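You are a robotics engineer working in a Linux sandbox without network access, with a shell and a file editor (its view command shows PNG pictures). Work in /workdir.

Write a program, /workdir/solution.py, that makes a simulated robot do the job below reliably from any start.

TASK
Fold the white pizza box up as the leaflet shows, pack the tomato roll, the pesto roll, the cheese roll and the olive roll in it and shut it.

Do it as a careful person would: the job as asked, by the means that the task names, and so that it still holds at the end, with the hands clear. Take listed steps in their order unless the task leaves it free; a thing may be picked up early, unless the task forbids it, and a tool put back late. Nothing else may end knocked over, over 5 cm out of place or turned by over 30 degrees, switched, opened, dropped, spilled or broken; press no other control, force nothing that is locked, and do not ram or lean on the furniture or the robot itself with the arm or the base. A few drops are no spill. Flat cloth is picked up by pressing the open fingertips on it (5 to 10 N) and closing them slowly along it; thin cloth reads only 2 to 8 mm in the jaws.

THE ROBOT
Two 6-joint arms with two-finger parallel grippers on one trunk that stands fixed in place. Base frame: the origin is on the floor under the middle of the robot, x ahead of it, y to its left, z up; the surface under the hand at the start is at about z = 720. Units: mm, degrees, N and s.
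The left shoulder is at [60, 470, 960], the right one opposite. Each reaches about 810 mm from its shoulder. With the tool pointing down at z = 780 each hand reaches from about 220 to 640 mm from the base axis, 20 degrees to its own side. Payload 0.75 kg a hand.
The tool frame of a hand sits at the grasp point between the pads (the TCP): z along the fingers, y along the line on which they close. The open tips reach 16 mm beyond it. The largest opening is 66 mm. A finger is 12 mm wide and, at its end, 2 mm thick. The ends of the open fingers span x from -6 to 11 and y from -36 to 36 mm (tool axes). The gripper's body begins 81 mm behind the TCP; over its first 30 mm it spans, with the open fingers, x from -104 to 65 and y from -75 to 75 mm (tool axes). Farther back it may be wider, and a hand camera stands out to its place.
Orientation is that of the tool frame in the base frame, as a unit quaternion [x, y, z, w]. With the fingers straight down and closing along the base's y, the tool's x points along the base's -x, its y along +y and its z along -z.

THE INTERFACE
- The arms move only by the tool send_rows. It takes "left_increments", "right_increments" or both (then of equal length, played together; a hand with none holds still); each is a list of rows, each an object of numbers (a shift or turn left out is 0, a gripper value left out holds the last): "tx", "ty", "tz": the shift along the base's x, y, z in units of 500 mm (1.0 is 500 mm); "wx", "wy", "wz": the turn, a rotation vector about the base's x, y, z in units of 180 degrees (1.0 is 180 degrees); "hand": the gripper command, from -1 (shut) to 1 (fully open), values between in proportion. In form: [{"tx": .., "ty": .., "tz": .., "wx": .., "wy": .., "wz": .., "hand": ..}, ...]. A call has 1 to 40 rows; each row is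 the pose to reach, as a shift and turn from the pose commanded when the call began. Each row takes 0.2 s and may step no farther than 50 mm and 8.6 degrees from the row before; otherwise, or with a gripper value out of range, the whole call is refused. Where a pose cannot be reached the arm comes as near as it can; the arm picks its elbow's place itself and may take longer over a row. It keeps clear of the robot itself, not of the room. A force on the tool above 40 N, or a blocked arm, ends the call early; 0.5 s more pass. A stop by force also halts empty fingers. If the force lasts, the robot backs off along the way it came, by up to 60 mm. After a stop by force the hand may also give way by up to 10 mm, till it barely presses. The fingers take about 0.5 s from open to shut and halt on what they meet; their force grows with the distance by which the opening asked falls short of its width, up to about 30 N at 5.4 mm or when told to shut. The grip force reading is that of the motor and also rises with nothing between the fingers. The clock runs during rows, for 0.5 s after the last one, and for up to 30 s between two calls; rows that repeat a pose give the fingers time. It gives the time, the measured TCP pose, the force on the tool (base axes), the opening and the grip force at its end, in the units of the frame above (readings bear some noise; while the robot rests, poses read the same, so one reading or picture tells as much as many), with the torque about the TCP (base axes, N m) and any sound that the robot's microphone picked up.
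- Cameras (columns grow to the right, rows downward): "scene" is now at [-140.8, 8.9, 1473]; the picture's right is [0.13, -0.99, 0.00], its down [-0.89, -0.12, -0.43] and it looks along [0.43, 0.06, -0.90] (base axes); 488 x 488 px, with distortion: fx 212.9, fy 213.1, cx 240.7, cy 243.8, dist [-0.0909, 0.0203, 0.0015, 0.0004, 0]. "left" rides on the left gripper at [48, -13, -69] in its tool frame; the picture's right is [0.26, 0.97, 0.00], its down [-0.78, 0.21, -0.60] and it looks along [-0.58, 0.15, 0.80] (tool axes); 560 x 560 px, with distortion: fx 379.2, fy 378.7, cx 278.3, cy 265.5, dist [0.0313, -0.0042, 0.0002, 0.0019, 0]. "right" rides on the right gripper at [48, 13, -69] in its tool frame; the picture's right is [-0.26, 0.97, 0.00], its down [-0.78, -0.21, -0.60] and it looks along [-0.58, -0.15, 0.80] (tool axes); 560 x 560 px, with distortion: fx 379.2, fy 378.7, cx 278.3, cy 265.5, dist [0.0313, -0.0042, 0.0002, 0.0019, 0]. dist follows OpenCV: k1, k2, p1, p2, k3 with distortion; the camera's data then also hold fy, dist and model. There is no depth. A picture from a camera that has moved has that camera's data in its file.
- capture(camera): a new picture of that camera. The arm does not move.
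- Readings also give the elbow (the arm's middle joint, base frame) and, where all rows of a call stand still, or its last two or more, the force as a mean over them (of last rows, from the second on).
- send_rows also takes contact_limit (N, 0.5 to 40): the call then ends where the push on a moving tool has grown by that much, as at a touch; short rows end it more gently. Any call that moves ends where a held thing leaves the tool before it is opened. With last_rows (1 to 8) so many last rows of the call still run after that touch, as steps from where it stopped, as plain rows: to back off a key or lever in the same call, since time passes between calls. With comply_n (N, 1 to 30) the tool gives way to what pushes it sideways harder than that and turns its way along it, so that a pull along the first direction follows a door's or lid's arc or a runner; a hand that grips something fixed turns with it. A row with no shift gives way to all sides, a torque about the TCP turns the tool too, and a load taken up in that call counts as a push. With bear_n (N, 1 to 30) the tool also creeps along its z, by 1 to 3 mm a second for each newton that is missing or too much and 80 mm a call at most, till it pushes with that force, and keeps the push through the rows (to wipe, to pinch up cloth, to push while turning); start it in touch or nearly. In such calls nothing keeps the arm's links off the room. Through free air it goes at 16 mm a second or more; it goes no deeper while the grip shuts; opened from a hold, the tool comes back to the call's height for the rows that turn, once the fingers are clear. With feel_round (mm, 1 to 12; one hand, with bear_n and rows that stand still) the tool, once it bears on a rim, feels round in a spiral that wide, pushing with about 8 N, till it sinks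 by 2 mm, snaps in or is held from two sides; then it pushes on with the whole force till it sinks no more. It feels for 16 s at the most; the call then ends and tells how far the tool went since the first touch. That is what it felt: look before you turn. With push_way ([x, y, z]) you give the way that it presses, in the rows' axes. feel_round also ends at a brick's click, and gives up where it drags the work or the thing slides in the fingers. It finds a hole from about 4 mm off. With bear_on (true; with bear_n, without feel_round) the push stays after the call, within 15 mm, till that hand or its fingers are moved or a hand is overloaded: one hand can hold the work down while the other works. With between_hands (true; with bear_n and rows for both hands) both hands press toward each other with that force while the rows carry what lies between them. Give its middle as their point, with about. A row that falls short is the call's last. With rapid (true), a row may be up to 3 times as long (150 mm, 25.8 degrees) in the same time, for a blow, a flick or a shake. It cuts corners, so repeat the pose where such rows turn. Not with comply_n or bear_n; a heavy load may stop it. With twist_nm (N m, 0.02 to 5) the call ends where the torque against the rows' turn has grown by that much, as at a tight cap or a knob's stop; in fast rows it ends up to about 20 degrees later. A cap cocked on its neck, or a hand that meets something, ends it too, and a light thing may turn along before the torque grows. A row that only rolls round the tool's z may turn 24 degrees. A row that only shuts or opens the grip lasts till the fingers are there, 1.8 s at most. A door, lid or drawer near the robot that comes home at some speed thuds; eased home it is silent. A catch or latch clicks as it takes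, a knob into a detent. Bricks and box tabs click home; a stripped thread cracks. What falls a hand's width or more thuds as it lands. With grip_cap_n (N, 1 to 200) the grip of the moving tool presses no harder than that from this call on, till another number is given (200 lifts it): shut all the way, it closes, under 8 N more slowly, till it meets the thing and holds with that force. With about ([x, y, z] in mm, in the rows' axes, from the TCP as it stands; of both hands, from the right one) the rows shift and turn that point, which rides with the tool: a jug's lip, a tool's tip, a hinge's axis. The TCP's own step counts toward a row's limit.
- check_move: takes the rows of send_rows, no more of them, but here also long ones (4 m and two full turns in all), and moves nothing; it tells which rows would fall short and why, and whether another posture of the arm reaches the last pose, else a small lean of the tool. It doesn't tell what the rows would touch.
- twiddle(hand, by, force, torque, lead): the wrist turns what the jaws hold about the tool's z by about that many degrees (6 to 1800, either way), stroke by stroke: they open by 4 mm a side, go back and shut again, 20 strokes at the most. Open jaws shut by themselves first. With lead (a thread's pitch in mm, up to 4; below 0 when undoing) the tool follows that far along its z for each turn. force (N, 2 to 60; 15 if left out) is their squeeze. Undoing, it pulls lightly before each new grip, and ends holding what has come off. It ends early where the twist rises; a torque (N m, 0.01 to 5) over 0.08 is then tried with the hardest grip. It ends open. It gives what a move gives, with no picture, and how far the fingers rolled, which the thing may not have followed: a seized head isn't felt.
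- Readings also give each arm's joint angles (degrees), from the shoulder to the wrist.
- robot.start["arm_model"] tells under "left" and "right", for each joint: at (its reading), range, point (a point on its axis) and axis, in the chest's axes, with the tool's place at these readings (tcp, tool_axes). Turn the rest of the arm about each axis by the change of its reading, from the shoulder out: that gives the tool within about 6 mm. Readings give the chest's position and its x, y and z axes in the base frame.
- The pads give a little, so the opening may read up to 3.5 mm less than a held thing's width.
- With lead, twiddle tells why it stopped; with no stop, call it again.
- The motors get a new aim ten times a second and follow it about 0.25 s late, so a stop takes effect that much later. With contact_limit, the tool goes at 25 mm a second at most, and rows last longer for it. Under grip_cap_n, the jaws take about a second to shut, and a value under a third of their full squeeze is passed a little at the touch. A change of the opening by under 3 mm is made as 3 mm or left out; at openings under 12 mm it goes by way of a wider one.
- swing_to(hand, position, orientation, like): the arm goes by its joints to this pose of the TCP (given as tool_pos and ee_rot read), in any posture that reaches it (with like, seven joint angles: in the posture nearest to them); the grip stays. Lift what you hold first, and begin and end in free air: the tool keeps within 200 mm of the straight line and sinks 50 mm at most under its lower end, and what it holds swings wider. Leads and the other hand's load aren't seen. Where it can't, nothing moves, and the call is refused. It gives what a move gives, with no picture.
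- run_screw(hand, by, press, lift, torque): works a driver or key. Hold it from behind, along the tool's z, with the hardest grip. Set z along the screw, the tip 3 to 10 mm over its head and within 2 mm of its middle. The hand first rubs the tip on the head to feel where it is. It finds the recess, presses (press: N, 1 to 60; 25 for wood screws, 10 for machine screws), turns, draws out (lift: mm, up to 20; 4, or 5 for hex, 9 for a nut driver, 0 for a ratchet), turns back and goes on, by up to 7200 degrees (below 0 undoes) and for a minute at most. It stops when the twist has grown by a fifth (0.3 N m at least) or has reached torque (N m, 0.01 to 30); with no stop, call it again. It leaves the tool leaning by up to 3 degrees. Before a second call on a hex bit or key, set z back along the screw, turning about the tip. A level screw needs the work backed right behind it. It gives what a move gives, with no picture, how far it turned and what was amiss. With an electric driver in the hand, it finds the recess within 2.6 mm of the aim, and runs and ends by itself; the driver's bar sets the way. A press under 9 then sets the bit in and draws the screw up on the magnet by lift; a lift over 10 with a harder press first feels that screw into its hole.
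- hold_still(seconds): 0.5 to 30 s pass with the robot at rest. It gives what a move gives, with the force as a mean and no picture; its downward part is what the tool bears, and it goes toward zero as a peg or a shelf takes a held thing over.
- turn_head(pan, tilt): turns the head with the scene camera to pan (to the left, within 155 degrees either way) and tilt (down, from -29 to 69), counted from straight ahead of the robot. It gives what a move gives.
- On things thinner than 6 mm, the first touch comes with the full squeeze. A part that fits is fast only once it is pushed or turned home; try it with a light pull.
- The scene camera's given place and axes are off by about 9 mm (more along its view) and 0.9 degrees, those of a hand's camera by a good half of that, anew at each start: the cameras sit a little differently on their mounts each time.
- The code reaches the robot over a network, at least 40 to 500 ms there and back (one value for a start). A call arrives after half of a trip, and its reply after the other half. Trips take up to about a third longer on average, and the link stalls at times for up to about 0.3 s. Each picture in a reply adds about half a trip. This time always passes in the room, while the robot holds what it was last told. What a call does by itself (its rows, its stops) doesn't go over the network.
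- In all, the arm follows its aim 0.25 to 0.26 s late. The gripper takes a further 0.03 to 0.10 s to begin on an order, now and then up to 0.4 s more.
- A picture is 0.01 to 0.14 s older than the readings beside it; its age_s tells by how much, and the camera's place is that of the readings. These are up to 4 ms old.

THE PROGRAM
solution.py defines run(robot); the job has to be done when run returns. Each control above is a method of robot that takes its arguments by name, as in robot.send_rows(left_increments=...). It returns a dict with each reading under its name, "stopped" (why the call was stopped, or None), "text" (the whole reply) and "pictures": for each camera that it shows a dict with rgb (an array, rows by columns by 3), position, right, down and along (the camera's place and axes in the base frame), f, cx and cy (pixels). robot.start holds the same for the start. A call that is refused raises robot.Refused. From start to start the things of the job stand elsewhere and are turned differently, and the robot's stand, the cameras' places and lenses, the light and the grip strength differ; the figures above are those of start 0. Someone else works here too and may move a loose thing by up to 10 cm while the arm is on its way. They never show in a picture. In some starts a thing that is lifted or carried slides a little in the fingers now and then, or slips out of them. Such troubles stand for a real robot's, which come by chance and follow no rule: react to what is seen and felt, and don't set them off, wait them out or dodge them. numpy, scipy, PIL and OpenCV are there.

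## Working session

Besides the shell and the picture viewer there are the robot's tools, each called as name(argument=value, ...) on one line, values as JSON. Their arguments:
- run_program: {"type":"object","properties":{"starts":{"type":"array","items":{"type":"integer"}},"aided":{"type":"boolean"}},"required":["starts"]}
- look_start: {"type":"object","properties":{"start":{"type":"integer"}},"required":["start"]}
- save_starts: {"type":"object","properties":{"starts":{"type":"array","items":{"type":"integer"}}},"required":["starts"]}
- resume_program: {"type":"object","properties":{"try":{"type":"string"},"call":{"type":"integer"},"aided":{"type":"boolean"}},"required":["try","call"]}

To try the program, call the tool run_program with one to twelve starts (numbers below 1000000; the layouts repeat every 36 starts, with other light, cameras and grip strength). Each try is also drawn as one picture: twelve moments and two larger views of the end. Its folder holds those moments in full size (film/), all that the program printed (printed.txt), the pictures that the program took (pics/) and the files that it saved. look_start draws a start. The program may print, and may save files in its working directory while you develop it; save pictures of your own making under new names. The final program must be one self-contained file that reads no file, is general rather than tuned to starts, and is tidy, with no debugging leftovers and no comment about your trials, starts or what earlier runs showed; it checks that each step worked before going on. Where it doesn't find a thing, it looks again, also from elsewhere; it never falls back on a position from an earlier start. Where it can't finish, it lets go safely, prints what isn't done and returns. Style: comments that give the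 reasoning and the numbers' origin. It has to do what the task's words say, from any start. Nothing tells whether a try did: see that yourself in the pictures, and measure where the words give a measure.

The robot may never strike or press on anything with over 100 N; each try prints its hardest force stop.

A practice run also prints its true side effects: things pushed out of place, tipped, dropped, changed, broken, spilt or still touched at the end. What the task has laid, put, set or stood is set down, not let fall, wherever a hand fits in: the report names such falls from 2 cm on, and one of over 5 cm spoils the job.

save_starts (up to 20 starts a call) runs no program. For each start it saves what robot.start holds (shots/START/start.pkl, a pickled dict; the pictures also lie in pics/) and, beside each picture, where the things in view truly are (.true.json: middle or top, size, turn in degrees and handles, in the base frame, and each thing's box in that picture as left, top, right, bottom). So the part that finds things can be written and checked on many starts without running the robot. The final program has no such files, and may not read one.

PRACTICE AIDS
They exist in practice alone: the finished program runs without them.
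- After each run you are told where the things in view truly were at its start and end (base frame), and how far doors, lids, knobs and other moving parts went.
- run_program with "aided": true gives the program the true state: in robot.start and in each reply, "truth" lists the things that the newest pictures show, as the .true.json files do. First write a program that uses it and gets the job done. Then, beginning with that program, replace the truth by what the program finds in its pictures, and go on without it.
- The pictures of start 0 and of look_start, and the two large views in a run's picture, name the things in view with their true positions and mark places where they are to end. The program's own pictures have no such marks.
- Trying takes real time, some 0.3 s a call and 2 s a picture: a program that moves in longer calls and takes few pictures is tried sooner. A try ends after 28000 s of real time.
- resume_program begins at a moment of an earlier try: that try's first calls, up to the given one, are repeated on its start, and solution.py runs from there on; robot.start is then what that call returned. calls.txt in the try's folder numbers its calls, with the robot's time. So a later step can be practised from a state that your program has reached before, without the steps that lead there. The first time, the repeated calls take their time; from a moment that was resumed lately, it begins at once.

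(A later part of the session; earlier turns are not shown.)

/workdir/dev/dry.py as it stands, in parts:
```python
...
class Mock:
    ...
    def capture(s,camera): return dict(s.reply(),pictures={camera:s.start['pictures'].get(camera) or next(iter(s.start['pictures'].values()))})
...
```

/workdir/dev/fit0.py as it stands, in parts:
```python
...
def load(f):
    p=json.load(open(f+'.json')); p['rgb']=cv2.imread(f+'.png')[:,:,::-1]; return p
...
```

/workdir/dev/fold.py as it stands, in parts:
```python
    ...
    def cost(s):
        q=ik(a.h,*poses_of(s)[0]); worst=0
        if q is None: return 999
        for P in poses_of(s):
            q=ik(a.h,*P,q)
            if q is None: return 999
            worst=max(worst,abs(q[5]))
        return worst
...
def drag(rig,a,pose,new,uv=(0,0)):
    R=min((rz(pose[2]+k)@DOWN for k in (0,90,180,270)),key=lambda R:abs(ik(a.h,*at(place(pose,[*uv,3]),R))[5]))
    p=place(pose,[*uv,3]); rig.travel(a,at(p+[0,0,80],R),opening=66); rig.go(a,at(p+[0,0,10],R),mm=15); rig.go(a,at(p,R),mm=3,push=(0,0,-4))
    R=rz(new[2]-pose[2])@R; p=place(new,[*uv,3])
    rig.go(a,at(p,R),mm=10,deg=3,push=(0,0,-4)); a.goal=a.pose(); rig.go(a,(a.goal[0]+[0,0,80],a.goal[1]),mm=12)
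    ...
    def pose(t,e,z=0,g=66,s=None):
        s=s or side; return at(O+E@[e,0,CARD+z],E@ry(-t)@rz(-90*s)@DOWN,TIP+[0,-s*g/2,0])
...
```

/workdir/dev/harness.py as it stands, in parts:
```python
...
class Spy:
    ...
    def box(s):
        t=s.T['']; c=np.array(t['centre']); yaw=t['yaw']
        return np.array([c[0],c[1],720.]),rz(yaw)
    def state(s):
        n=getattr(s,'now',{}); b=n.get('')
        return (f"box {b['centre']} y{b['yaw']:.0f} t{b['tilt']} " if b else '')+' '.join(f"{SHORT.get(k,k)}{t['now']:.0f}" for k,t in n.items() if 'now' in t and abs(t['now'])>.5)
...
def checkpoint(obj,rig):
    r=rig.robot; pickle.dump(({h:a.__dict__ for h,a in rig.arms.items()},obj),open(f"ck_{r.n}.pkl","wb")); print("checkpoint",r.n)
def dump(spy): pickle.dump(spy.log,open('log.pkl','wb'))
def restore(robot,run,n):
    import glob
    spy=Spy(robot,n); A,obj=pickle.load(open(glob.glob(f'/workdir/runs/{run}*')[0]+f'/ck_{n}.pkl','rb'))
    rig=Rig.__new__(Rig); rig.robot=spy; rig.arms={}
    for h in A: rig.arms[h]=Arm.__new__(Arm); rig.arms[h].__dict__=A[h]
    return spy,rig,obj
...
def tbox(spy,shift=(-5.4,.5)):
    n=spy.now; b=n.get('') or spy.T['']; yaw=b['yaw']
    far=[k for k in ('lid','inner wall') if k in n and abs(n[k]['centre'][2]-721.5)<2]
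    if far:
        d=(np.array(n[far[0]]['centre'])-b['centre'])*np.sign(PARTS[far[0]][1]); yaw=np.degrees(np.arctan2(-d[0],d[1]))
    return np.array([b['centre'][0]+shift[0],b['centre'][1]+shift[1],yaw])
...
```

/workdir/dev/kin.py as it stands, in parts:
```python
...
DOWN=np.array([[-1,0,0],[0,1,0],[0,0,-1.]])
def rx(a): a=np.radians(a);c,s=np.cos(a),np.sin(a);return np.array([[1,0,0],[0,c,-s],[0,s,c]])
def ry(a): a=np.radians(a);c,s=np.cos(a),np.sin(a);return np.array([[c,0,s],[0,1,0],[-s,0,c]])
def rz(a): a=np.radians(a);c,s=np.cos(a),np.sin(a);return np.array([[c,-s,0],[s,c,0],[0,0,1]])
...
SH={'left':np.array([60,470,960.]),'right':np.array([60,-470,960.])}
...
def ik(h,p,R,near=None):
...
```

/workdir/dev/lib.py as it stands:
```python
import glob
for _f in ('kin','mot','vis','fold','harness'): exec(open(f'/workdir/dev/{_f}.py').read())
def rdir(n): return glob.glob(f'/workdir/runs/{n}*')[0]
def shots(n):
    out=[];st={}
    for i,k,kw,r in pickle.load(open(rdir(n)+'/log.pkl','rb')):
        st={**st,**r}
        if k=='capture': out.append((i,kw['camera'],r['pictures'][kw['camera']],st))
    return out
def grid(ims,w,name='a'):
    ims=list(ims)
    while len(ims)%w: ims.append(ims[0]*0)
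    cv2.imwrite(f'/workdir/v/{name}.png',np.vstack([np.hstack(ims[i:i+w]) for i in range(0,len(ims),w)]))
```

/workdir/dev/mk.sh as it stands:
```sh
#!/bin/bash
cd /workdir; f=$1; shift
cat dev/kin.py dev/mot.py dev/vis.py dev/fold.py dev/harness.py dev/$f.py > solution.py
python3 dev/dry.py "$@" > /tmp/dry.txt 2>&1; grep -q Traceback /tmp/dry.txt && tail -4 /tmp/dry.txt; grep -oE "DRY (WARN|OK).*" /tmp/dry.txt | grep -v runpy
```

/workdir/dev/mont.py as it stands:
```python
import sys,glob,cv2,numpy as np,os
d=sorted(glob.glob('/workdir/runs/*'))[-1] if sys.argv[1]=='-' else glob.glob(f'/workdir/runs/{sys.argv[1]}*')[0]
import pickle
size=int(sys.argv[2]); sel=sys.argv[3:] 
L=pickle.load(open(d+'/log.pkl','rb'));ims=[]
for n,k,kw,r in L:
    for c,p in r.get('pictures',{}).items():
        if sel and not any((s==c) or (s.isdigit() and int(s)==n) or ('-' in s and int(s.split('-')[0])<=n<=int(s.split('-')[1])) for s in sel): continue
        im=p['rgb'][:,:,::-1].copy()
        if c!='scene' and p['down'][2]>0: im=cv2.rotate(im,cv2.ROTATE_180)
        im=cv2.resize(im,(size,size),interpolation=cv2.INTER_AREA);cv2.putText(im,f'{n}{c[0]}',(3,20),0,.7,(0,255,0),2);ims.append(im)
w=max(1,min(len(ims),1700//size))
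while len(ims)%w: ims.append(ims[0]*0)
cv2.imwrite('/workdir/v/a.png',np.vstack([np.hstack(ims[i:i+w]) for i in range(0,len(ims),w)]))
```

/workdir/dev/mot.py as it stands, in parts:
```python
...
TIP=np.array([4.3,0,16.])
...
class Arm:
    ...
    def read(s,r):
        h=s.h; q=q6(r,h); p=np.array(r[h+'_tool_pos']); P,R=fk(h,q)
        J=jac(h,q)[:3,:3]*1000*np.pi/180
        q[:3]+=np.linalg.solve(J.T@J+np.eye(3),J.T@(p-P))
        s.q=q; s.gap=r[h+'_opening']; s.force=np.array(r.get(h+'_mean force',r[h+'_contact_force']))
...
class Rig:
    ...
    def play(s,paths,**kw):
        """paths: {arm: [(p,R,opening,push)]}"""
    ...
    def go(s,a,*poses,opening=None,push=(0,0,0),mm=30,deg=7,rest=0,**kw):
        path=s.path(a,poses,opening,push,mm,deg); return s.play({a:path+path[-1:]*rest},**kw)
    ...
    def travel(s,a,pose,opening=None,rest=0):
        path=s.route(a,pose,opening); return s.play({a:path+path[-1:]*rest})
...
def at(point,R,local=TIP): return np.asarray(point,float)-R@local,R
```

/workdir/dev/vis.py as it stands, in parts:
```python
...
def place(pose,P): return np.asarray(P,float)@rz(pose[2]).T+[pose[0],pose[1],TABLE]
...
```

```bash
cd /workdir; cat >> dev/fold.py <<'E'
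def strain(a,poses):
    """How awkward the poses are for the arm; infinite where it cannot take them."""
    q=None; worst=0
    for P in poses:
        q=ik(a.h,*P,q)
        if q is None or q[2]<32 or q[1]>66 or not -100<q[4]<121 or max(abs(q[3]),abs(q[5]))>168: return np.inf
        worst=max(worst,max(0,50-q[2])+max(0,30-abs(q[4]))+max(0,abs(q[5])-90)/5+max(0,abs(q[3])-90)/5)
    return worst
def choose(a,options,poses_of,cost=lambda o:0):
    best=min(options,key=lambda o:strain(a,poses_of(o))+cost(o))
    if strain(a,poses_of(best))==np.inf: raise RuntimeError('out of reach')
    return best
def heading(a,p): return np.degrees(np.arctan2(*(np.asarray(p)-SH[a.h])[1::-1]))
def hold(rig,a,p,lean=30,force=8,opening=50):
    R=rz(heading(a,p))@ry(-lean)@DOWN
    rig.travel(a,at(p+[0,0,90],R),opening=opening); rig.go(a,at(p+[0,0,10],R),mm=20); rig.go(a,at(p,R),mm=3,push=(0,0,-force))
def rise(rig,a,dz=90,opening=None):
    p,R=a.pose(); a.goal=(p,a.goal[1]); rig.go(a,(p+[0,0,dz],a.goal[1]),mm=15,opening=opening)
def fold_ear(rig,a,box,su,sv,side,gap,note=print):
    z=24; O=place(box,[su*(99+z/np.tan(np.radians(side))),sv*90.7,z]); A,B=rz(box[2])@[0,sv,0],rz(box[2])@[-su,0,0]
    steps=[(35,-20,66),(35,-8,66)]+[(35*np.cos(t),35*np.sin(t),66) for t in np.radians(np.arange(0,121,12))]
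    steps+=[(-17.5-14.5*k,30+(gap-2-30)*k,66+(gap-66)*min(1,1.3*k)) for k in np.linspace(0,1,7)[1:]]
    def poses(o):
        s,lean=o; R=rz(box[2])@rx(lean)@rz(90*s*su)@DOWN
        return [at(O+x*A+y*B,R,TIP+[0,s*g/2,0]) for x,y,g in steps]
    o=choose(a,[(s,l) for s in (1,-1) for l in range(-30,31,5)],poses,lambda o:abs(o[1])); P=poses(o); print(o,end=' ')
    rig.travel(a,(P[0][0]+[0,0,70],P[0][1]),opening=66); rig.go(a,P[0],mm=15); none=np.zeros(3)
    rows=[p+(s[2],none) for p,s in zip(P,steps)]
    rig.play({a:rows[1:10]}); note('mid'); rig.play({a:rows[10:13]}); note('120'); rig.play({a:rows[13:]+rows[-1:]*2},grip_cap_n=200); note('pinch')
    rig.robot.capture(camera=a.h)
    rig.play({a:rows[:9:-1]}); note('open'); rise(rig,a,70); note('done')
E
cat > dev/e14.py <<'E'
def run(robot):
    spy,rig,b=restore(robot,'019',177); L=rig.arms['left']; R=rig.arms['right']
    def noter(a):
        def note(tag): print(spy.n,tag,'g',a.gap,'S',spy.last.get(a.h+'_grasp_force'),spy.state())
        return note
    try:
        rig.travel(R,(np.array([330,-250,950.]),DOWN))
        for i in range(2):
            b=tbox(spy); drag(rig,L,b,np.array([420,90,0.])); print(spy.state())
        b=tbox(spy); hold(rig,R,place(b,[0,-150,3])); checkpoint(b,rig)
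        for su,gap in ((-1,30),(1,24)):
            b=tbox(spy); fold_ear(rig,L,b,su,1,80,gap,noter(L)); spy.capture(camera='right')
        checkpoint(b,rig)
    finally: dump(spy)
E
dev/mk.sh e14 019 177
```

```text
DRY OK 32 calls 63 s
```

resume_program(try="019_start35", call=177, aided=true)

```text
start 35: the program crashed; ended at 460 s after 23 calls; force stops 2, the hardest at 40 N; side effects: pizza box front is still touched; pizza box inner is still touched; picture: runs/021_start35/film.png
truly, at the start (base frame, mm): white pizza box middle [417.0, 109.0, 721.0], turned 4.0 degrees; tomato roll middle [300.0, -289.0, 742.0], turned 177.0 degrees; white pizza box inside top [417.0, 111.0, 723.0], turned 4.0 degrees; pesto roll middle [390.0, -294.0, 742.0], turned -103.0 degrees; cheese roll middle [306.0, -193.0, 742.0], turned -23.0 degrees; olive roll middle [396.0, -198.0, 742.0], turned 57.0 degrees; white pizza box left side middle [293.0, 100.0, 721.0], turned to 0.0 degrees (shut 90.0, open 0.0); white pizza box left front ear middle [302.0, -19.0, 721.0], turned to -0.0 degrees (shut 90.0, open 0.0); white pizza box front wall middle [426.0, -10.0, 721.0], turned to -0.0 degrees (shut 90.0, open 0.0); white pizza box wall top middle [428.0, -39.0, 721.0], turned to -0.0 degrees (shut 90.0, open 0.0); white pizza box inner wall middle [430.0, -67.0, 721.0], turned to -0.0 degrees (shut 90.0, open 0.0); white pizza box left back ear middle [284.0, 219.0, 721.0], turned to 0.0 degrees (shut 90.0, open 0.0); white pizza box back wall middle [409.0, 229.0, 721.0], turned to -0.0 degrees (shut 90.0, open 0.0); serving board middle [348.0, -243.0, 726.0], turned 177.0 degrees; white pizza box right side middle [542.0, 119.0, 721.0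], turned to 0.0 degrees (shut 90.0, open 0.0); white pizza box right front ear middle [550.0, -1.0, 721.0], turned to -0.0 degrees (shut 90.0, open 0.0)
truly, at the end (base frame, mm): white pizza box middle [453.0, 96.0, 722.0], turned -10.0 degrees; tomato roll middle [300.0, -289.0, 742.0], turned 177.0 degrees; white pizza box inside top [453.0, 98.0, 723.0], turned -10.0 degrees; pesto roll middle [390.0, -294.0, 742.0], turned -103.0 degrees; cheese roll middle [306.0, -193.0, 742.0], turned -23.0 degrees; olive roll middle [396.0, -198.0, 742.0], turned 57.0 degrees; white pizza box wall top middle [426.0, -50.0, 721.0], turned to 0.1 degrees (shut 90.0, open 0.0); white pizza box inner wall middle [421.0, -78.0, 721.0], turned to -0.1 degrees (shut 90.0, open 0.0); white pizza box front wall middle [431.0, -22.0, 721.0], turned to 0.0 degrees (shut 90.0, open 0.0); white pizza box left back ear middle [373.0, 232.0, 747.0], turned to 1.1 degrees (shut 90.0, open 0.0); white pizza box left front ear middle [329.0, -4.0, 747.0], turned to -0.6 degrees (shut 90.0, open 0.0); white pizza box left side middle [351.0, 114.0, 747.0], turned to 80.1 degrees (shut 90.0, open 0.0); white pizza box right front ear middle [536.0, -41.0, 746.0], turned to -4.1 degrees (shut 90.0, open 0.0); white pizza box back wall middle [474.0, 214.0, 722.0], turned to -0.1 degrees (shut 90.0, open 0.0); white pizza box left lid wing middle [382.0, 350.0, 722.0], turned to 0.4 degrees (shut 90.0, open 0.0); white pizza box right side middle [555.0, 78.0, 747.0], turned to 78.9 degrees (shut 90.0, open 0.0)
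truly, parts that move: white pizza box left side turns from 90 (shut) to 0 (open) degrees: 0 at the start, 0 to 142.1 on the way, 80.1 at the end; white pizza box left front ear turns from 90 (shut) to 0 (open) degrees: -0 at the start, -15.8 to 0.4 on the way, -0.6 at the end; white pizza box front wall turns from 90 (shut) to 0 (open) degrees: -0 at the start, -0 to 0.4 on the way, 0 at the end; white pizza box wall top turns from 90 (shut) to 0 (open) degrees: -0 at the start, -0.1 to 0.1 on the way, 0.1 at the end; white pizza box inner wall turns from 90 (shut) to 0 (open) degrees: -0 at the start, -0.1 to -0 on the way, -0.1 at the end; white pizza box left back ear turns from 90 (shut) to 0 (open) degrees: 0 at the start, -15.8 to 5.6 on the way, 1.1 at the end; white pizza box back wall turns from 90 (shut) to 0 (open) degrees: -0 at the start, -1.7 to 0.1 on the way, -0.1 at the end; white pizza box right side turns from 90 (shut) to 0 (open) degrees: 0 at the start, 0 to 139.2 on the way, 78.9 at the end
box [442.0, 148.0, 722.0] y-5 t0 LS80 LFE-1 RS79 RFE-4 LBE-1 RBE-4
box [434.0, 107.0, 722.0] y-5 t0 LS80 RS79 LFE-1 RFE-4 LBE-1 RBE-4
checkpoint 191
(1, 0) 194 mid g 65.4 S 0.0 box [448.0, 101.0, 722.0] y-9 t0 LBE6 LFE-1 LS117 RFE-4 BW-2 LID1
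195 120 g 65.7 S 0.1 box [450.0, 96.0, 722.0] y-9 t0 LBE1 LS109 LFE-1 RFE-4 RS79
196 pinch g 29.6 S 0.1 box [450.0, 96.0, 722.0] y-9 t0 LS109 LBE1 LFE-1 RFE-4 RS79
198 open g 65.7 S 0.0 box [453.0, 96.0, 721.0] y-10 t0 LBE1 LFE-1 LS111 RFE-4 RS79
199 done g 66.1 S 0.0 box [453.0, 96.0, 722.0] y-10 t0 LBE1 LFE-1 LS80 RFE-4 RS79
Traceback (most recent call last):
  File "solution.py", line 378, in run
    b=tbox(spy); fold_ear(rig,L,b,su,1,80,gap,noter(L)); spy.capture(camera='right')
                 ~~~~~~~~^^^^^^^^^^^^^^^^^^^^^^^^^^^^^^
  File "solution.py", line 307, in fold_ear
    o=choose(a,[(s,l) for s in (1,-1) for l in range(-30,31,5)],poses,lambda o:abs(o[1])); P=poses(o); print(o,end=' ')
  File "solution.py", line 292, in choose
    if strain(a,poses_of(best))==np.inf: raise RuntimeError('out of reach')
                                         ^^^^^^^^^^^^^^^^^^^^^^^^^^^^^^^^^^
RuntimeError: out of reach
```

```bash
cd /workdir; ls runs | tail -3; cat runs/021*/printed.txt | head -20; python3 dev/mont.py 021 480; cat runs/021*/calls.txt | tail -25 | cut -c1-200
```

```text
019_start35
020_start35
021_start35
box [442.0, 148.0, 722.0] y-5 t0 LS80 LFE-1 RS79 RFE-4 LBE-1 RBE-4
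box [434.0, 107.0, 722.0] y-5 t0 LS80 RS79 LFE-1 RFE-4 LBE-1 RBE-4
checkpoint 191
(1, 0) 194 mid g 65.4 S 0.0 box [448.0, 101.0, 722.0] y-9 t0 LBE6 LFE-1 LS117 RFE-4 BW-2 LID1
195 120 g 65.7 S 0.1 box [450.0, 96.0, 722.0] y-9 t0 LBE1 LS109 LFE-1 RFE-4 RS79
196 pinch g 29.6 S 0.1 box [450.0, 96.0, 722.0] y-9 t0 LS109 LBE1 LFE-1 RFE-4 RS79
198 open g 65.7 S 0.0 box [453.0, 96.0, 721.0] y-10 t0 LBE1 LFE-1 LS111 RFE-4 RS79
199 done g 66.1 S 0.0 box [453.0, 96.0, 722.0] y-10 t0 LBE1 LFE-1 LS80 RFE-4 RS79
Traceback (most recent call last):
  File "solution.py", line 378, in run
    b=tbox(spy); fold_ear(rig,L,b,su,1,80,gap,noter(L)); spy.capture(camera='right')
                 ~~~~~~~~^^^^^^^^^^^^^^^^^^^^^^^^^^^^^^
  File "solution.py", line 307, in fold_ear
    o=choose(a,[(s,l) for s in (1,-1) for l in range(-30,31,5)],poses,lambda o:abs(o[1])); P=poses(o); print(o,end=' ')
  File "solution.py", line 292, in choose
    if strain(a,poses_of(best))==np.inf: raise RuntimeError('out of reach')
176 409.5 s send_rows
177 409.8 s capture
178 413.4 s send_rows
179 416.8 s send_rows
180 418.6 s send_rows
181 420.2 s send_rows
182 424.5 s send_rows
183 426.8 s send_rows
184 428.0 s send_rows
185 429.9 s send_rows
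186 431.5 s send_rows
187 433.9 s send_rows
188 436.2 s send_rows
189 438.7 s send_rows
190 440.5 s send_rows
191 442.1 s send_rows
192 445.6 s send_rows
193 447.5 s send_rows
194 450.1 s send_rows
195 451.6 s send_rows
196 454.0 s send_rows
197 454.3 s capture
198 457.1 s send_rows
199 459.0 s send_rows
200 459.4 s capture
```

View /workdir/v/a.png

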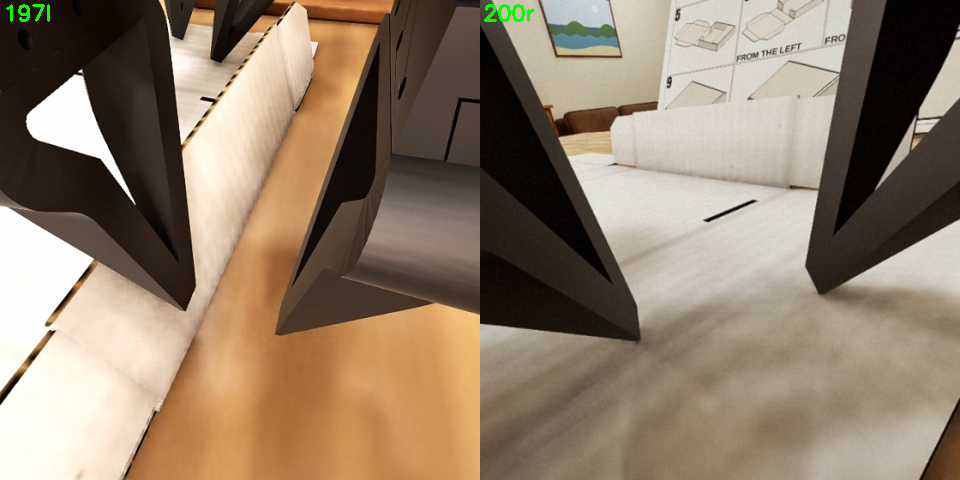

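```bash
cd /workdir; python3 - <<'E'
s=open('dev/fold.py').read()
s=s[:s.index('def fold_ear')]
s+='''def fold_ear(rig,a,box,su,sv,goal,note=print,r=38,z=16):
    S=rz(box[2])@ry(su*3); O=place(box,[su*99,sv*90.7,1.5])
    def pose(t,s):
        E=S@rz(su*sv*t); return at(O+E@[0,sv*r,z],E@rz(90*s)@DOWN)
    s=choose(a,(1,-1),lambda s:[pose(t,s) for t in np.linspace(0,goal,8)],lambda s:0 if s*sv<0 else 15); print(s,end=' ')
    p,R=pose(0,s); rig.travel(a,(p+[0,0,70],R),opening=36); rig.go(a,(p,R),mm=15); rig.go(a,(p,R),opening=0,rest=2,grip_cap_n=200); note('grip')
    arc=lambda t0,t1:[pose(t,s) for t in np.linspace(t0,t1,int(abs(t1-t0)/6)+2)[1:]]
    rig.go(a,*arc(0,90)); note('90'); rig.go(a,*arc(90,goal),rest=1); note('top'); rig.robot.capture(camera=a.h)
    rig.go(a,*arc(goal,88)); rig.go(a,a.goal,opening=20,rest=1); rise(rig,a,70); note('done')
'''
open('dev/fold.py','w').write(s)
E
cat > dev/e14.py <<'E'
def run(robot):
    spy,rig,b=restore(robot,'019',177); L=rig.arms['left']; R=rig.arms['right']
    def noter(a):
        def note(tag): print(spy.n,tag,'g',a.gap,'S',spy.last.get(a.h+'_grasp_force'),spy.state())
        return note
    try:
        rig.travel(R,(np.array([330,-250,950.]),DOWN))
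        for i in range(2):
            b=tbox(spy); drag(rig,L,b,np.array([412,262,0.])); print(spy.state())
        for su in (-1,1):
            b=tbox(spy); hold(rig,R,place(b,[-su*45,-182,3]),lean=35); checkpoint(b,rig)
            for sv in (1,-1):
                b=tbox(spy); fold_ear(rig,L,b,su,sv,148,noter(L))
            rise(rig,R,60); spy.capture(camera='right')
        checkpoint(b,rig)
    finally: dump(spy)
E
dev/mk.sh e14 019 177
```

```text
  File "/workdir/solution.py", line 292, in choose
    if strain(a,poses_of(best))==np.inf: raise RuntimeError('out of reach')
                                         ^^^^^^^^^^^^^^^^^^^^^^^^^^^^^^^^^^
RuntimeError: out of reach
DRY OK',m.n,'calls',round(m.t),'s')
```

resume_program(try="019_start35", call=177, aided=true)

```text
start 35: the program crashed; ended at 492 s after 46 calls; force stops 2, the hardest at 48 N; side effects: none; picture: runs/022_start35/film.png
truly, at the start (base frame, mm): white pizza box middle [417.0, 109.0, 721.0], turned 4.0 degrees; tomato roll middle [300.0, -289.0, 742.0], turned 177.0 degrees; white pizza box inside top [417.0, 111.0, 723.0], turned 4.0 degrees; pesto roll middle [390.0, -294.0, 742.0], turned -103.0 degrees; cheese roll middle [306.0, -193.0, 742.0], turned -23.0 degrees; olive roll middle [396.0, -198.0, 742.0], turned 57.0 degrees; white pizza box left side middle [293.0, 100.0, 721.0], turned to 0.0 degrees (shut 90.0, open 0.0); white pizza box left front ear middle [302.0, -19.0, 721.0], turned to -0.0 degrees (shut 90.0, open 0.0); white pizza box front wall middle [426.0, -10.0, 721.0], turned to -0.0 degrees (shut 90.0, open 0.0); white pizza box wall top middle [428.0, -39.0, 721.0], turned to -0.0 degrees (shut 90.0, open 0.0); white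 pizza box inner wall middle [430.0, -67.0, 721.0], turned to -0.0 degrees (shut 90.0, open 0.0); white pizza box left back ear middle [284.0, 219.0, 721.0], turned to 0.0 degrees (shut 90.0, open 0.0); white pizza box back wall middle [409.0, 229.0, 721.0], turned to -0.0 degrees (shut 90.0, open 0.0); serving board middle [348.0, -243.0, 726.0], turned 177.0 degrees; white pizza box right side middle [542.0, 119.0, 721.0], turned to 0.0 degrees (shut 90.0, open 0.0); white pizza box right front ear middle [550.0, -1.0, 721.0], turned to -0.0 degrees (shut 90.0, open 0.0)
truly, at the end (base frame, mm): white pizza box middle [461.0, 245.0, 722.0], turned -8.0 degrees; tomato roll middle [300.0, -289.0, 742.0], turned 177.0 degrees; white pizza box inside top [461.0, 246.0, 723.0], turned -8.0 degrees; pesto roll middle [390.0, -294.0, 742.0], turned -103.0 degrees; cheese roll middle [306.0, -193.0, 742.0], turned -23.0 degrees; olive roll middle [396.0, -198.0, 742.0], turned 57.0 degrees; white pizza box left front ear middle [342.0, 141.0, 747.0], turned to 1.5 degrees (shut 90.0, open 0.0); white pizza box inner wall middle [435.0, 70.0, 722.0], turned to 0.0 degrees (shut 90.0, open 0.0); white pizza box wall top middle [439.0, 98.0, 722.0], turned to -0.0 degrees (shut 90.0, open 0.0); white pizza box front wall middle [443.0, 126.0, 722.0], turned to -0.0 degrees (shut 90.0, open 0.0); white pizza box right front ear middle [548.0, 111.0, 746.0], turned to -4.1 degrees (shut 90.0, open 0.0); white pizza box left side middle [359.0, 260.0, 747.0], turned to 80.3 degrees (shut 90.0, open 0.0); white pizza box right side middle [564.0, 230.0, 747.0], turned to 78.7 degrees (shut 90.0, open 0.0); white pizza box left back ear middle [400.0, 351.0, 751.0], turned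 to 77.8 degrees (shut 90.0, open 0.0); serving board middle [348.0, -243.0, 726.0], turned 177.0 degrees; white pizza box back wall middle [478.0, 363.0, 722.0], turned to 0.0 degrees (shut 90.0, open 0.0)
truly, parts that move: white pizza box left side turns from 90 (shut) to 0 (open) degrees: 0 at the start, 0 to 88.9 on the way, 80.3 at the end; white pizza box left front ear turns from 90 (shut) to 0 (open) degrees: -0 at the start, -5 to 24.6 on the way, 1.5 at the end; white pizza box front wall turns from 90 (shut) to 0 (open) degrees: -0 at the start, -0.6 to 1.5 on the way, -0 at the end; white pizza box wall top turns from 90 (shut) to 0 (open) degrees: -0 at the start, -0 to 0.2 on the way, -0 at the end; white pizza box inner wall turns from 90 (shut) to 0 (open) degrees: -0 at the start, -0 to 0.5 on the way, 0 at the end; white pizza box left back ear turns from 90 (shut) to 0 (open) degrees: 0 at the start, -0.6 to 146.1 on the way, 77.8 at the end; white pizza box back wall turns from 90 (shut) to 0 (open) degrees: -0 at the start, -1.9 to 0.1 on the way, 0 at the end; white pizza box right side turns from 90 (shut) to 0 (open) degrees: 0 at the start, 0 to 78.9 on the way, 78.7 at the end
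box [424.0, 257.0, 722.0] y-5 t0 RS79 LS80 RBE-4 LBE-1 RFE-4 LFE-1
box [422.0, 258.0, 722.0] y-5 t0 RS79 LS80 RBE-4 LBE-1 RFE-4 LFE-1
checkpoint 191
1 194 grip g 1.9 S 22.1 box [422.0, 259.0, 722.0] y-5 t0 LBE1 RFE-4 LS86 LFE-1
195 90 g 1.9 S 22.0 box [420.0, 260.0, 722.0] y-4 t0 LBE90 RFE-4 LS86 LFE-1
196 top g 2.3 S 21.9 box [421.0, 262.0, 722.0] y-5 t0 LBE146 LS85 RFE-4 LFE-1 RS79
200 done g 20.1 S 0.0 box [420.0, 262.0, 722.0] y-5 t0 LBE78 RFE-4 LS79 LFE-1 RBE-4
-1 203 grip g 1.9 S 22.2 box [420.0, 262.0, 722.0] y-5 t0 LFE-1 RFE-4 LS86 RS79 LBE78 RBE-4
204 90 g 1.9 S 21.9 box [420.0, 262.0, 722.0] y-5 t0 LFE24 FW-1 RFE-4 LS87 RS79 LBE78 RBE-4
205 top g 1.9 S 21.8 box [420.0, 262.0, 722.0] y-5 t0 LFE25 RFE-4 LS87 RS79 LBE78 RBE-4
STOPPED stopped in row 9 (left hand): the force on the tool passed its limit at 40 N (the readings are from after the stop); the commanded pose is now the measured one
209 done g 20.1 S 0.1 box [461.0, 245.0, 722.0] y-8 t0 LFE2 RFE-4 LS80 RS79 LBE78 RBE-4
checkpoint 214
-1 217 grip g 0.0 S 16.8 box [461.0, 245.0, 722.0] y-8 t0 LFE2 LS80 RFE-4 RS79 LBE78
218 90 g 0.0 S 16.9 box [461.0, 245.0, 722.0] y-8 t0 LFE2 LS80 RFE-4 RS79 LBE78
219 top g 0.0 S 17.4 box [461.0, 245.0, 722.0] y-8 t0 LFE2 LS80 RFE-4 RS79 LBE78
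STOPPED stopped in row 4 (left hand): the force on the tool passed its limit at 48 N (the readings are from after the stop) (hand on the other arm); the commanded pose is now the measured one
223 done g 20.1 S 0.1 box [461.0, 245.0, 722.0] y-8 t0 LFE2 RFE-4 LS80 RS79 LBE78
Traceback (most recent call last):
  File "solution.py", line 375, in run
    b=tbox(spy); fold_ear(rig,L,b,su,sv,148,noter(L))
                 ~~~~~~~~^^^^^^^^^^^^^^^^^^^^^^^^^^^^
  File "solution.py", line 304, in fold_ear
    s=choose(a,(1,-1),lambda s:[pose(t,s) for t in np.linspace(0,goal,8)],lambda s:0 if s*sv<0 else 15); print(s,end=' ')
  File "solution.py", line 292, in choose
    if strain(a,poses_of(best))==np.inf: raise RuntimeError('out of reach')
                                         ^^^^^^^^^^^^^^^^^^^^^^^^^^^^^^^^^^
RuntimeError: out of reach
```

```bash
cd /workdir; cat > /tmp/t.py <<'E'
exec(open('/workdir/dev/lib.py').read())
L=pickle.load(open(rdir('022')+'/log.pkl','rb'))
for n,k,kw,r in L:
    if n in (204,207,218,219): 
        print(n,[l for l in r['text'].split('\n') if not l.startswith(('left_','right_','chest','head','clock'))][:6],r['left_tool_pos'],r['right_tool_pos'],r['left_contact_force'],r['right_contact_force'],r['left_joint angles'])
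E
python3 /tmp/t.py | cut -c1-900; python3 dev/mont.py 022 420
```

```text
204 ['left hand out of reach, approached as far as the arm can: row 5 (row 5: the arm would meet the other arm; short by 3.0 mm and 4.0 degrees)', "left joints allow a turn about the tool's z of: [160.0, 0.0]", 'stops so far: 2, the hardest at 40 N'] [322.2, 133.4, 752.0] [435.3, 75.3, 746.5] [-7.1, 8.3, 2.9] [1.0, 3.5, 6.1] [53.7, 33.4, 0.0, 105.8, -5.6, 36.5, -16.4]
207 ["left joints allow a turn about the tool's z of: [120.0, -20.0]", 'stops so far: 3, the hardest at 40 N', 'stopped in row 9 (left hand): the force on the tool passed its limit at 40 N (the readings are from after the stop); the commanded pose is now the measured one'] [336.7, 119.0, 747.3] [446.1, 67.6, 746.7] [5.0, -5.2, 1.5] [-6.9, -10.6, 0.9] [53.3, 37.7, 0.0, 97.8, -5.2, 42.8, -49.1]
218 ['left hand out of reach, approached as far as the arm can: row 2 (row 2: the arm would meet the other arm; short by 3.0 mm and 4.0 degrees)', "left joints allow a turn about the tool's z of: [130.0, 0.0]", 'stops so far: 3, the hardest at 40 N'] [338.2, 114.7, 806.4] [405.1, 70.1, 831.5] [6.3, -12.4, -4.4] [1.0, 1.6, 1.1] [54.3, 30.0, 0.0, 98.0, -7.1, 48.4, -41.5]
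219 ['left hand out of reach, approached as far as the arm can: row 1 (row 1: the arm would meet the other arm; short by 12.0 mm and 6.0 degrees)', "left joints allow a turn about the tool's z of: [130.0, 0.0]", 'stops so far: 3, the hardest at 40 N'] [338.0, 114.7, 806.5] [405.1, 70.1, 831.5] [6.4, -10.4, -5.4] [1.1, 2.2, 0.5] [54.3, 30.0, 0.0, 98.0, -7.2, 48.4, -41.1]
```

View /workdir/runs/022_start35/film.png

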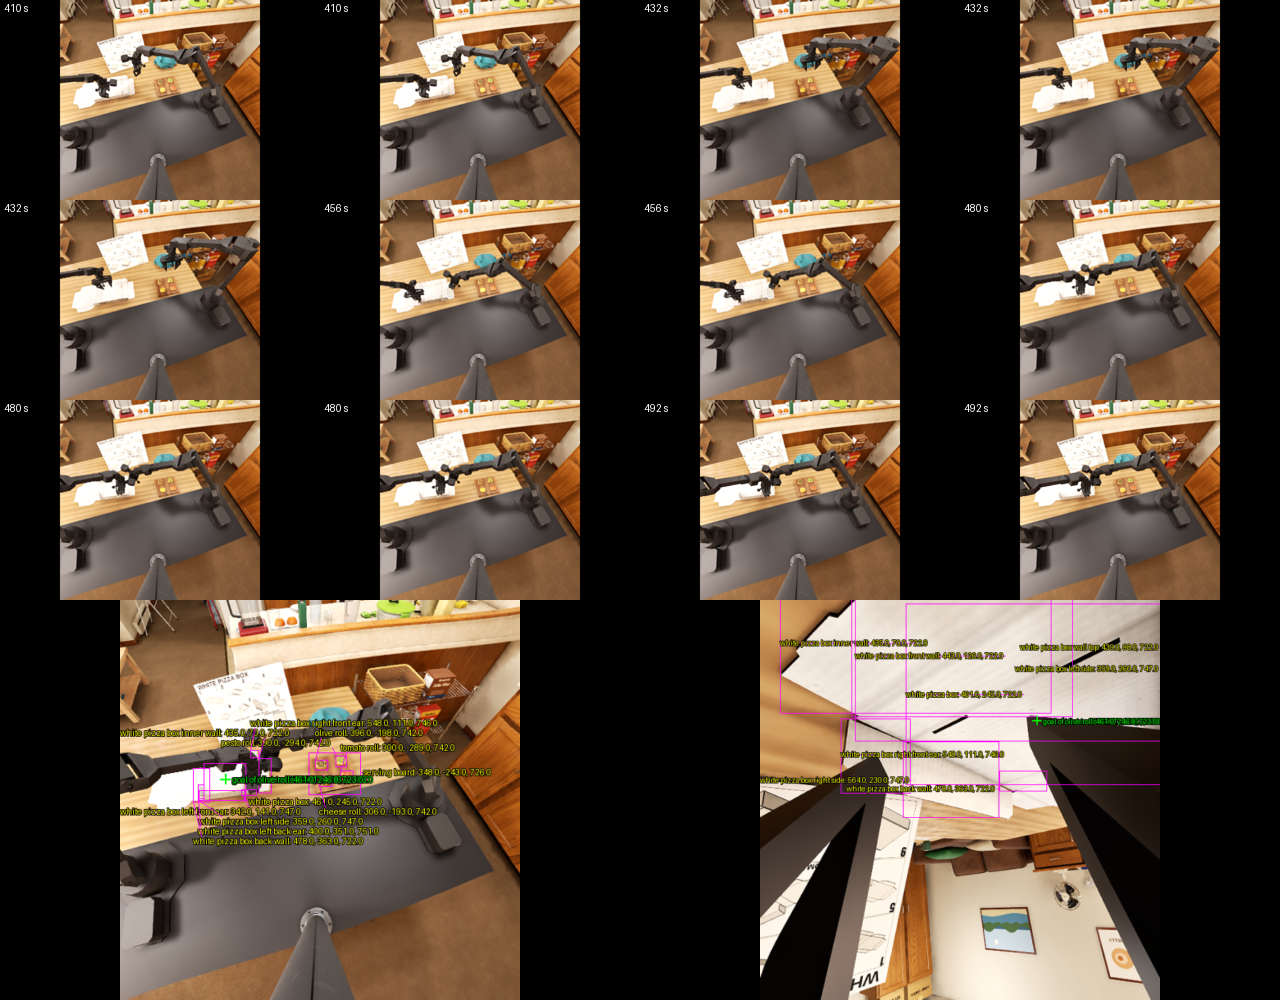

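```bash
cd /workdir; tail -22 runs/010*/solution.py; cat runs/010*/printed.txt | cut -c1-220 | tail -30; python3 dev/mont.py 010 420
```

```text
    import glob
    spy=Spy(robot,n); A,obj=pickle.load(open(glob.glob(f'/workdir/runs/{run}*')[0]+f'/ck_{n}.pkl','rb'))
    rig=Rig.__new__(Rig); rig.robot=spy; rig.arms={}
    for h in A: rig.arms[h]=Arm.__new__(Arm); rig.arms[h].__dict__=A[h]
    return spy,rig,obj
def run(robot):
    spy,rig,b=restore(robot,'009',41); L=rig.arms['left']; Rr=rig.arms['right']
    try:
        rig.go(L,(L.goal[0]+[0,0,40],L.goal[1]))
        R=rz(b[2]-90)@ry(-25)@DOWN; p=place(b,[0,-40,3])
        rig.travel(L,at(p+[0,0,40],R),opening=0); rig.go(L,at(p+[0,0,8],R),mm=10); rig.go(L,at(p,R),mm=3,push=(0,0,-6)); show(rig,L,'hold')
        def pose(v,z,t=55): return at(place(b,[0,v,z]),rz(b[2])@rx(t)@DOWN,TIP+[0,-35,0])
        rig.travel(Rr,pose(-212,40)); rig.go(Rr,pose(-212,8),mm=8); show(rig,Rr,'hover'); checkpoint(b,rig)
        rig.go(Rr,pose(-212,0),mm=3,push=(0,0,-2)); spy.capture(camera='right'); spy.capture(camera='left'); show(rig,Rr,'table')
        for v in (-204,-201,-198,-195,-190):
            rig.go(Rr,pose(v,0),mm=2,push=(0,0,-2),rest=1); show(rig,Rr,f'v{v}')
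        spy.capture(camera='right'); spy.capture(camera='left')
        for v,z in ((-190,2),(-190,5),(-188,10),(-184,20),(-175,30)):
            rig.go(Rr,pose(v,z),mm=2,rest=1); show(rig,Rr,f'v{v} z{z}')
            if z in (5,30): spy.capture(camera='left')
        rig.go(Rr,pose(-230,30),mm=10); show(rig,Rr,'back'); spy.capture(camera='left')
    finally: dump(spy)
45 hold err [ 0.  -1.   2.6] F [-12.5   9.9  23.7] gap 0.0 | box [429.0, 230.0, 721.0] y3 t0 
47 hover err [-0.5 -0.1  1.3] F [-12.2 -12.2   9.4] gap 66.1 | box [429.0, 229.0, 721.0] y3 t0 
checkpoint 47
50 table err [ 0.  -0.9 -0.5] F [-14.9 -14.3  11.4] gap 65.7 | box [429.0, 229.0, 721.0] y3 t0 
51 v-204 err [ 2.1 -2.9 -0.7] F [-12.  -15.4  10.6] gap 65.7 | box [429.0, 229.0, 721.0] y3 t0 
52 v-201 err [ 1.8 -3.1 -0.7] F [-12.5 -17.   11.1] gap 65.7 | box [429.0, 229.0, 721.0] y3 t0 
53 v-198 err [ 3.9 -4.8 -0.8] F [-13.6 -19.7  11.1] gap 66.1 | box [429.0, 229.0, 721.0] y3 t0 
54 v-195 err [ 6.5 -7.2 -0.7] F [-13.9 -22.4  13.6] gap 66.1 | box [429.0, 229.0, 721.0] y3 t0 
55 v-190 err [ 11.  -10.6  -0.5] F [-14.9 -26.1  14.7] gap 66.1 | box [430.0, 231.0, 721.0] y3 t0 
58 v-190 z2 err [ 11.2 -10.6  -2.3] F [17.7  2.8 -7.9] gap 66.1 | box [430.0, 231.0, 721.0] y3 t0 
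59 v-190 z5 err [ 11.3 -10.7  -5.2] F [ 18.5   3.4 -10. ] gap 66.1 | box [430.0, 231.0, 721.0] y3 t0 
61 v-188 z10 err [ 10.8 -12.6 -10.2] F [10.  -4.2 -9.2] gap 66.1 | box [430.0, 231.0, 721.0] y3 t0 
62 v-184 z20 err [ 11.  -15.9 -14.5] F [ -0.1 -14.9  -8.6] gap 66.1 | box [430.0, 231.0, 721.0] y3 t0 IW2 WT2 FW1
63 v-175 z30 err [ 15.3 -16.1 -10.7] F [ -3.  -17.8  -5.3] gap 66.1 | box [431.0, 236.0, 721.0] y4 t0 IW11 WT10
65 back err [-0.5 -0.  -2.5] F [ 12.5  12.8 -12.1] gap 66.1 | box [431.0, 236.0, 721.0] y4 t0 
```

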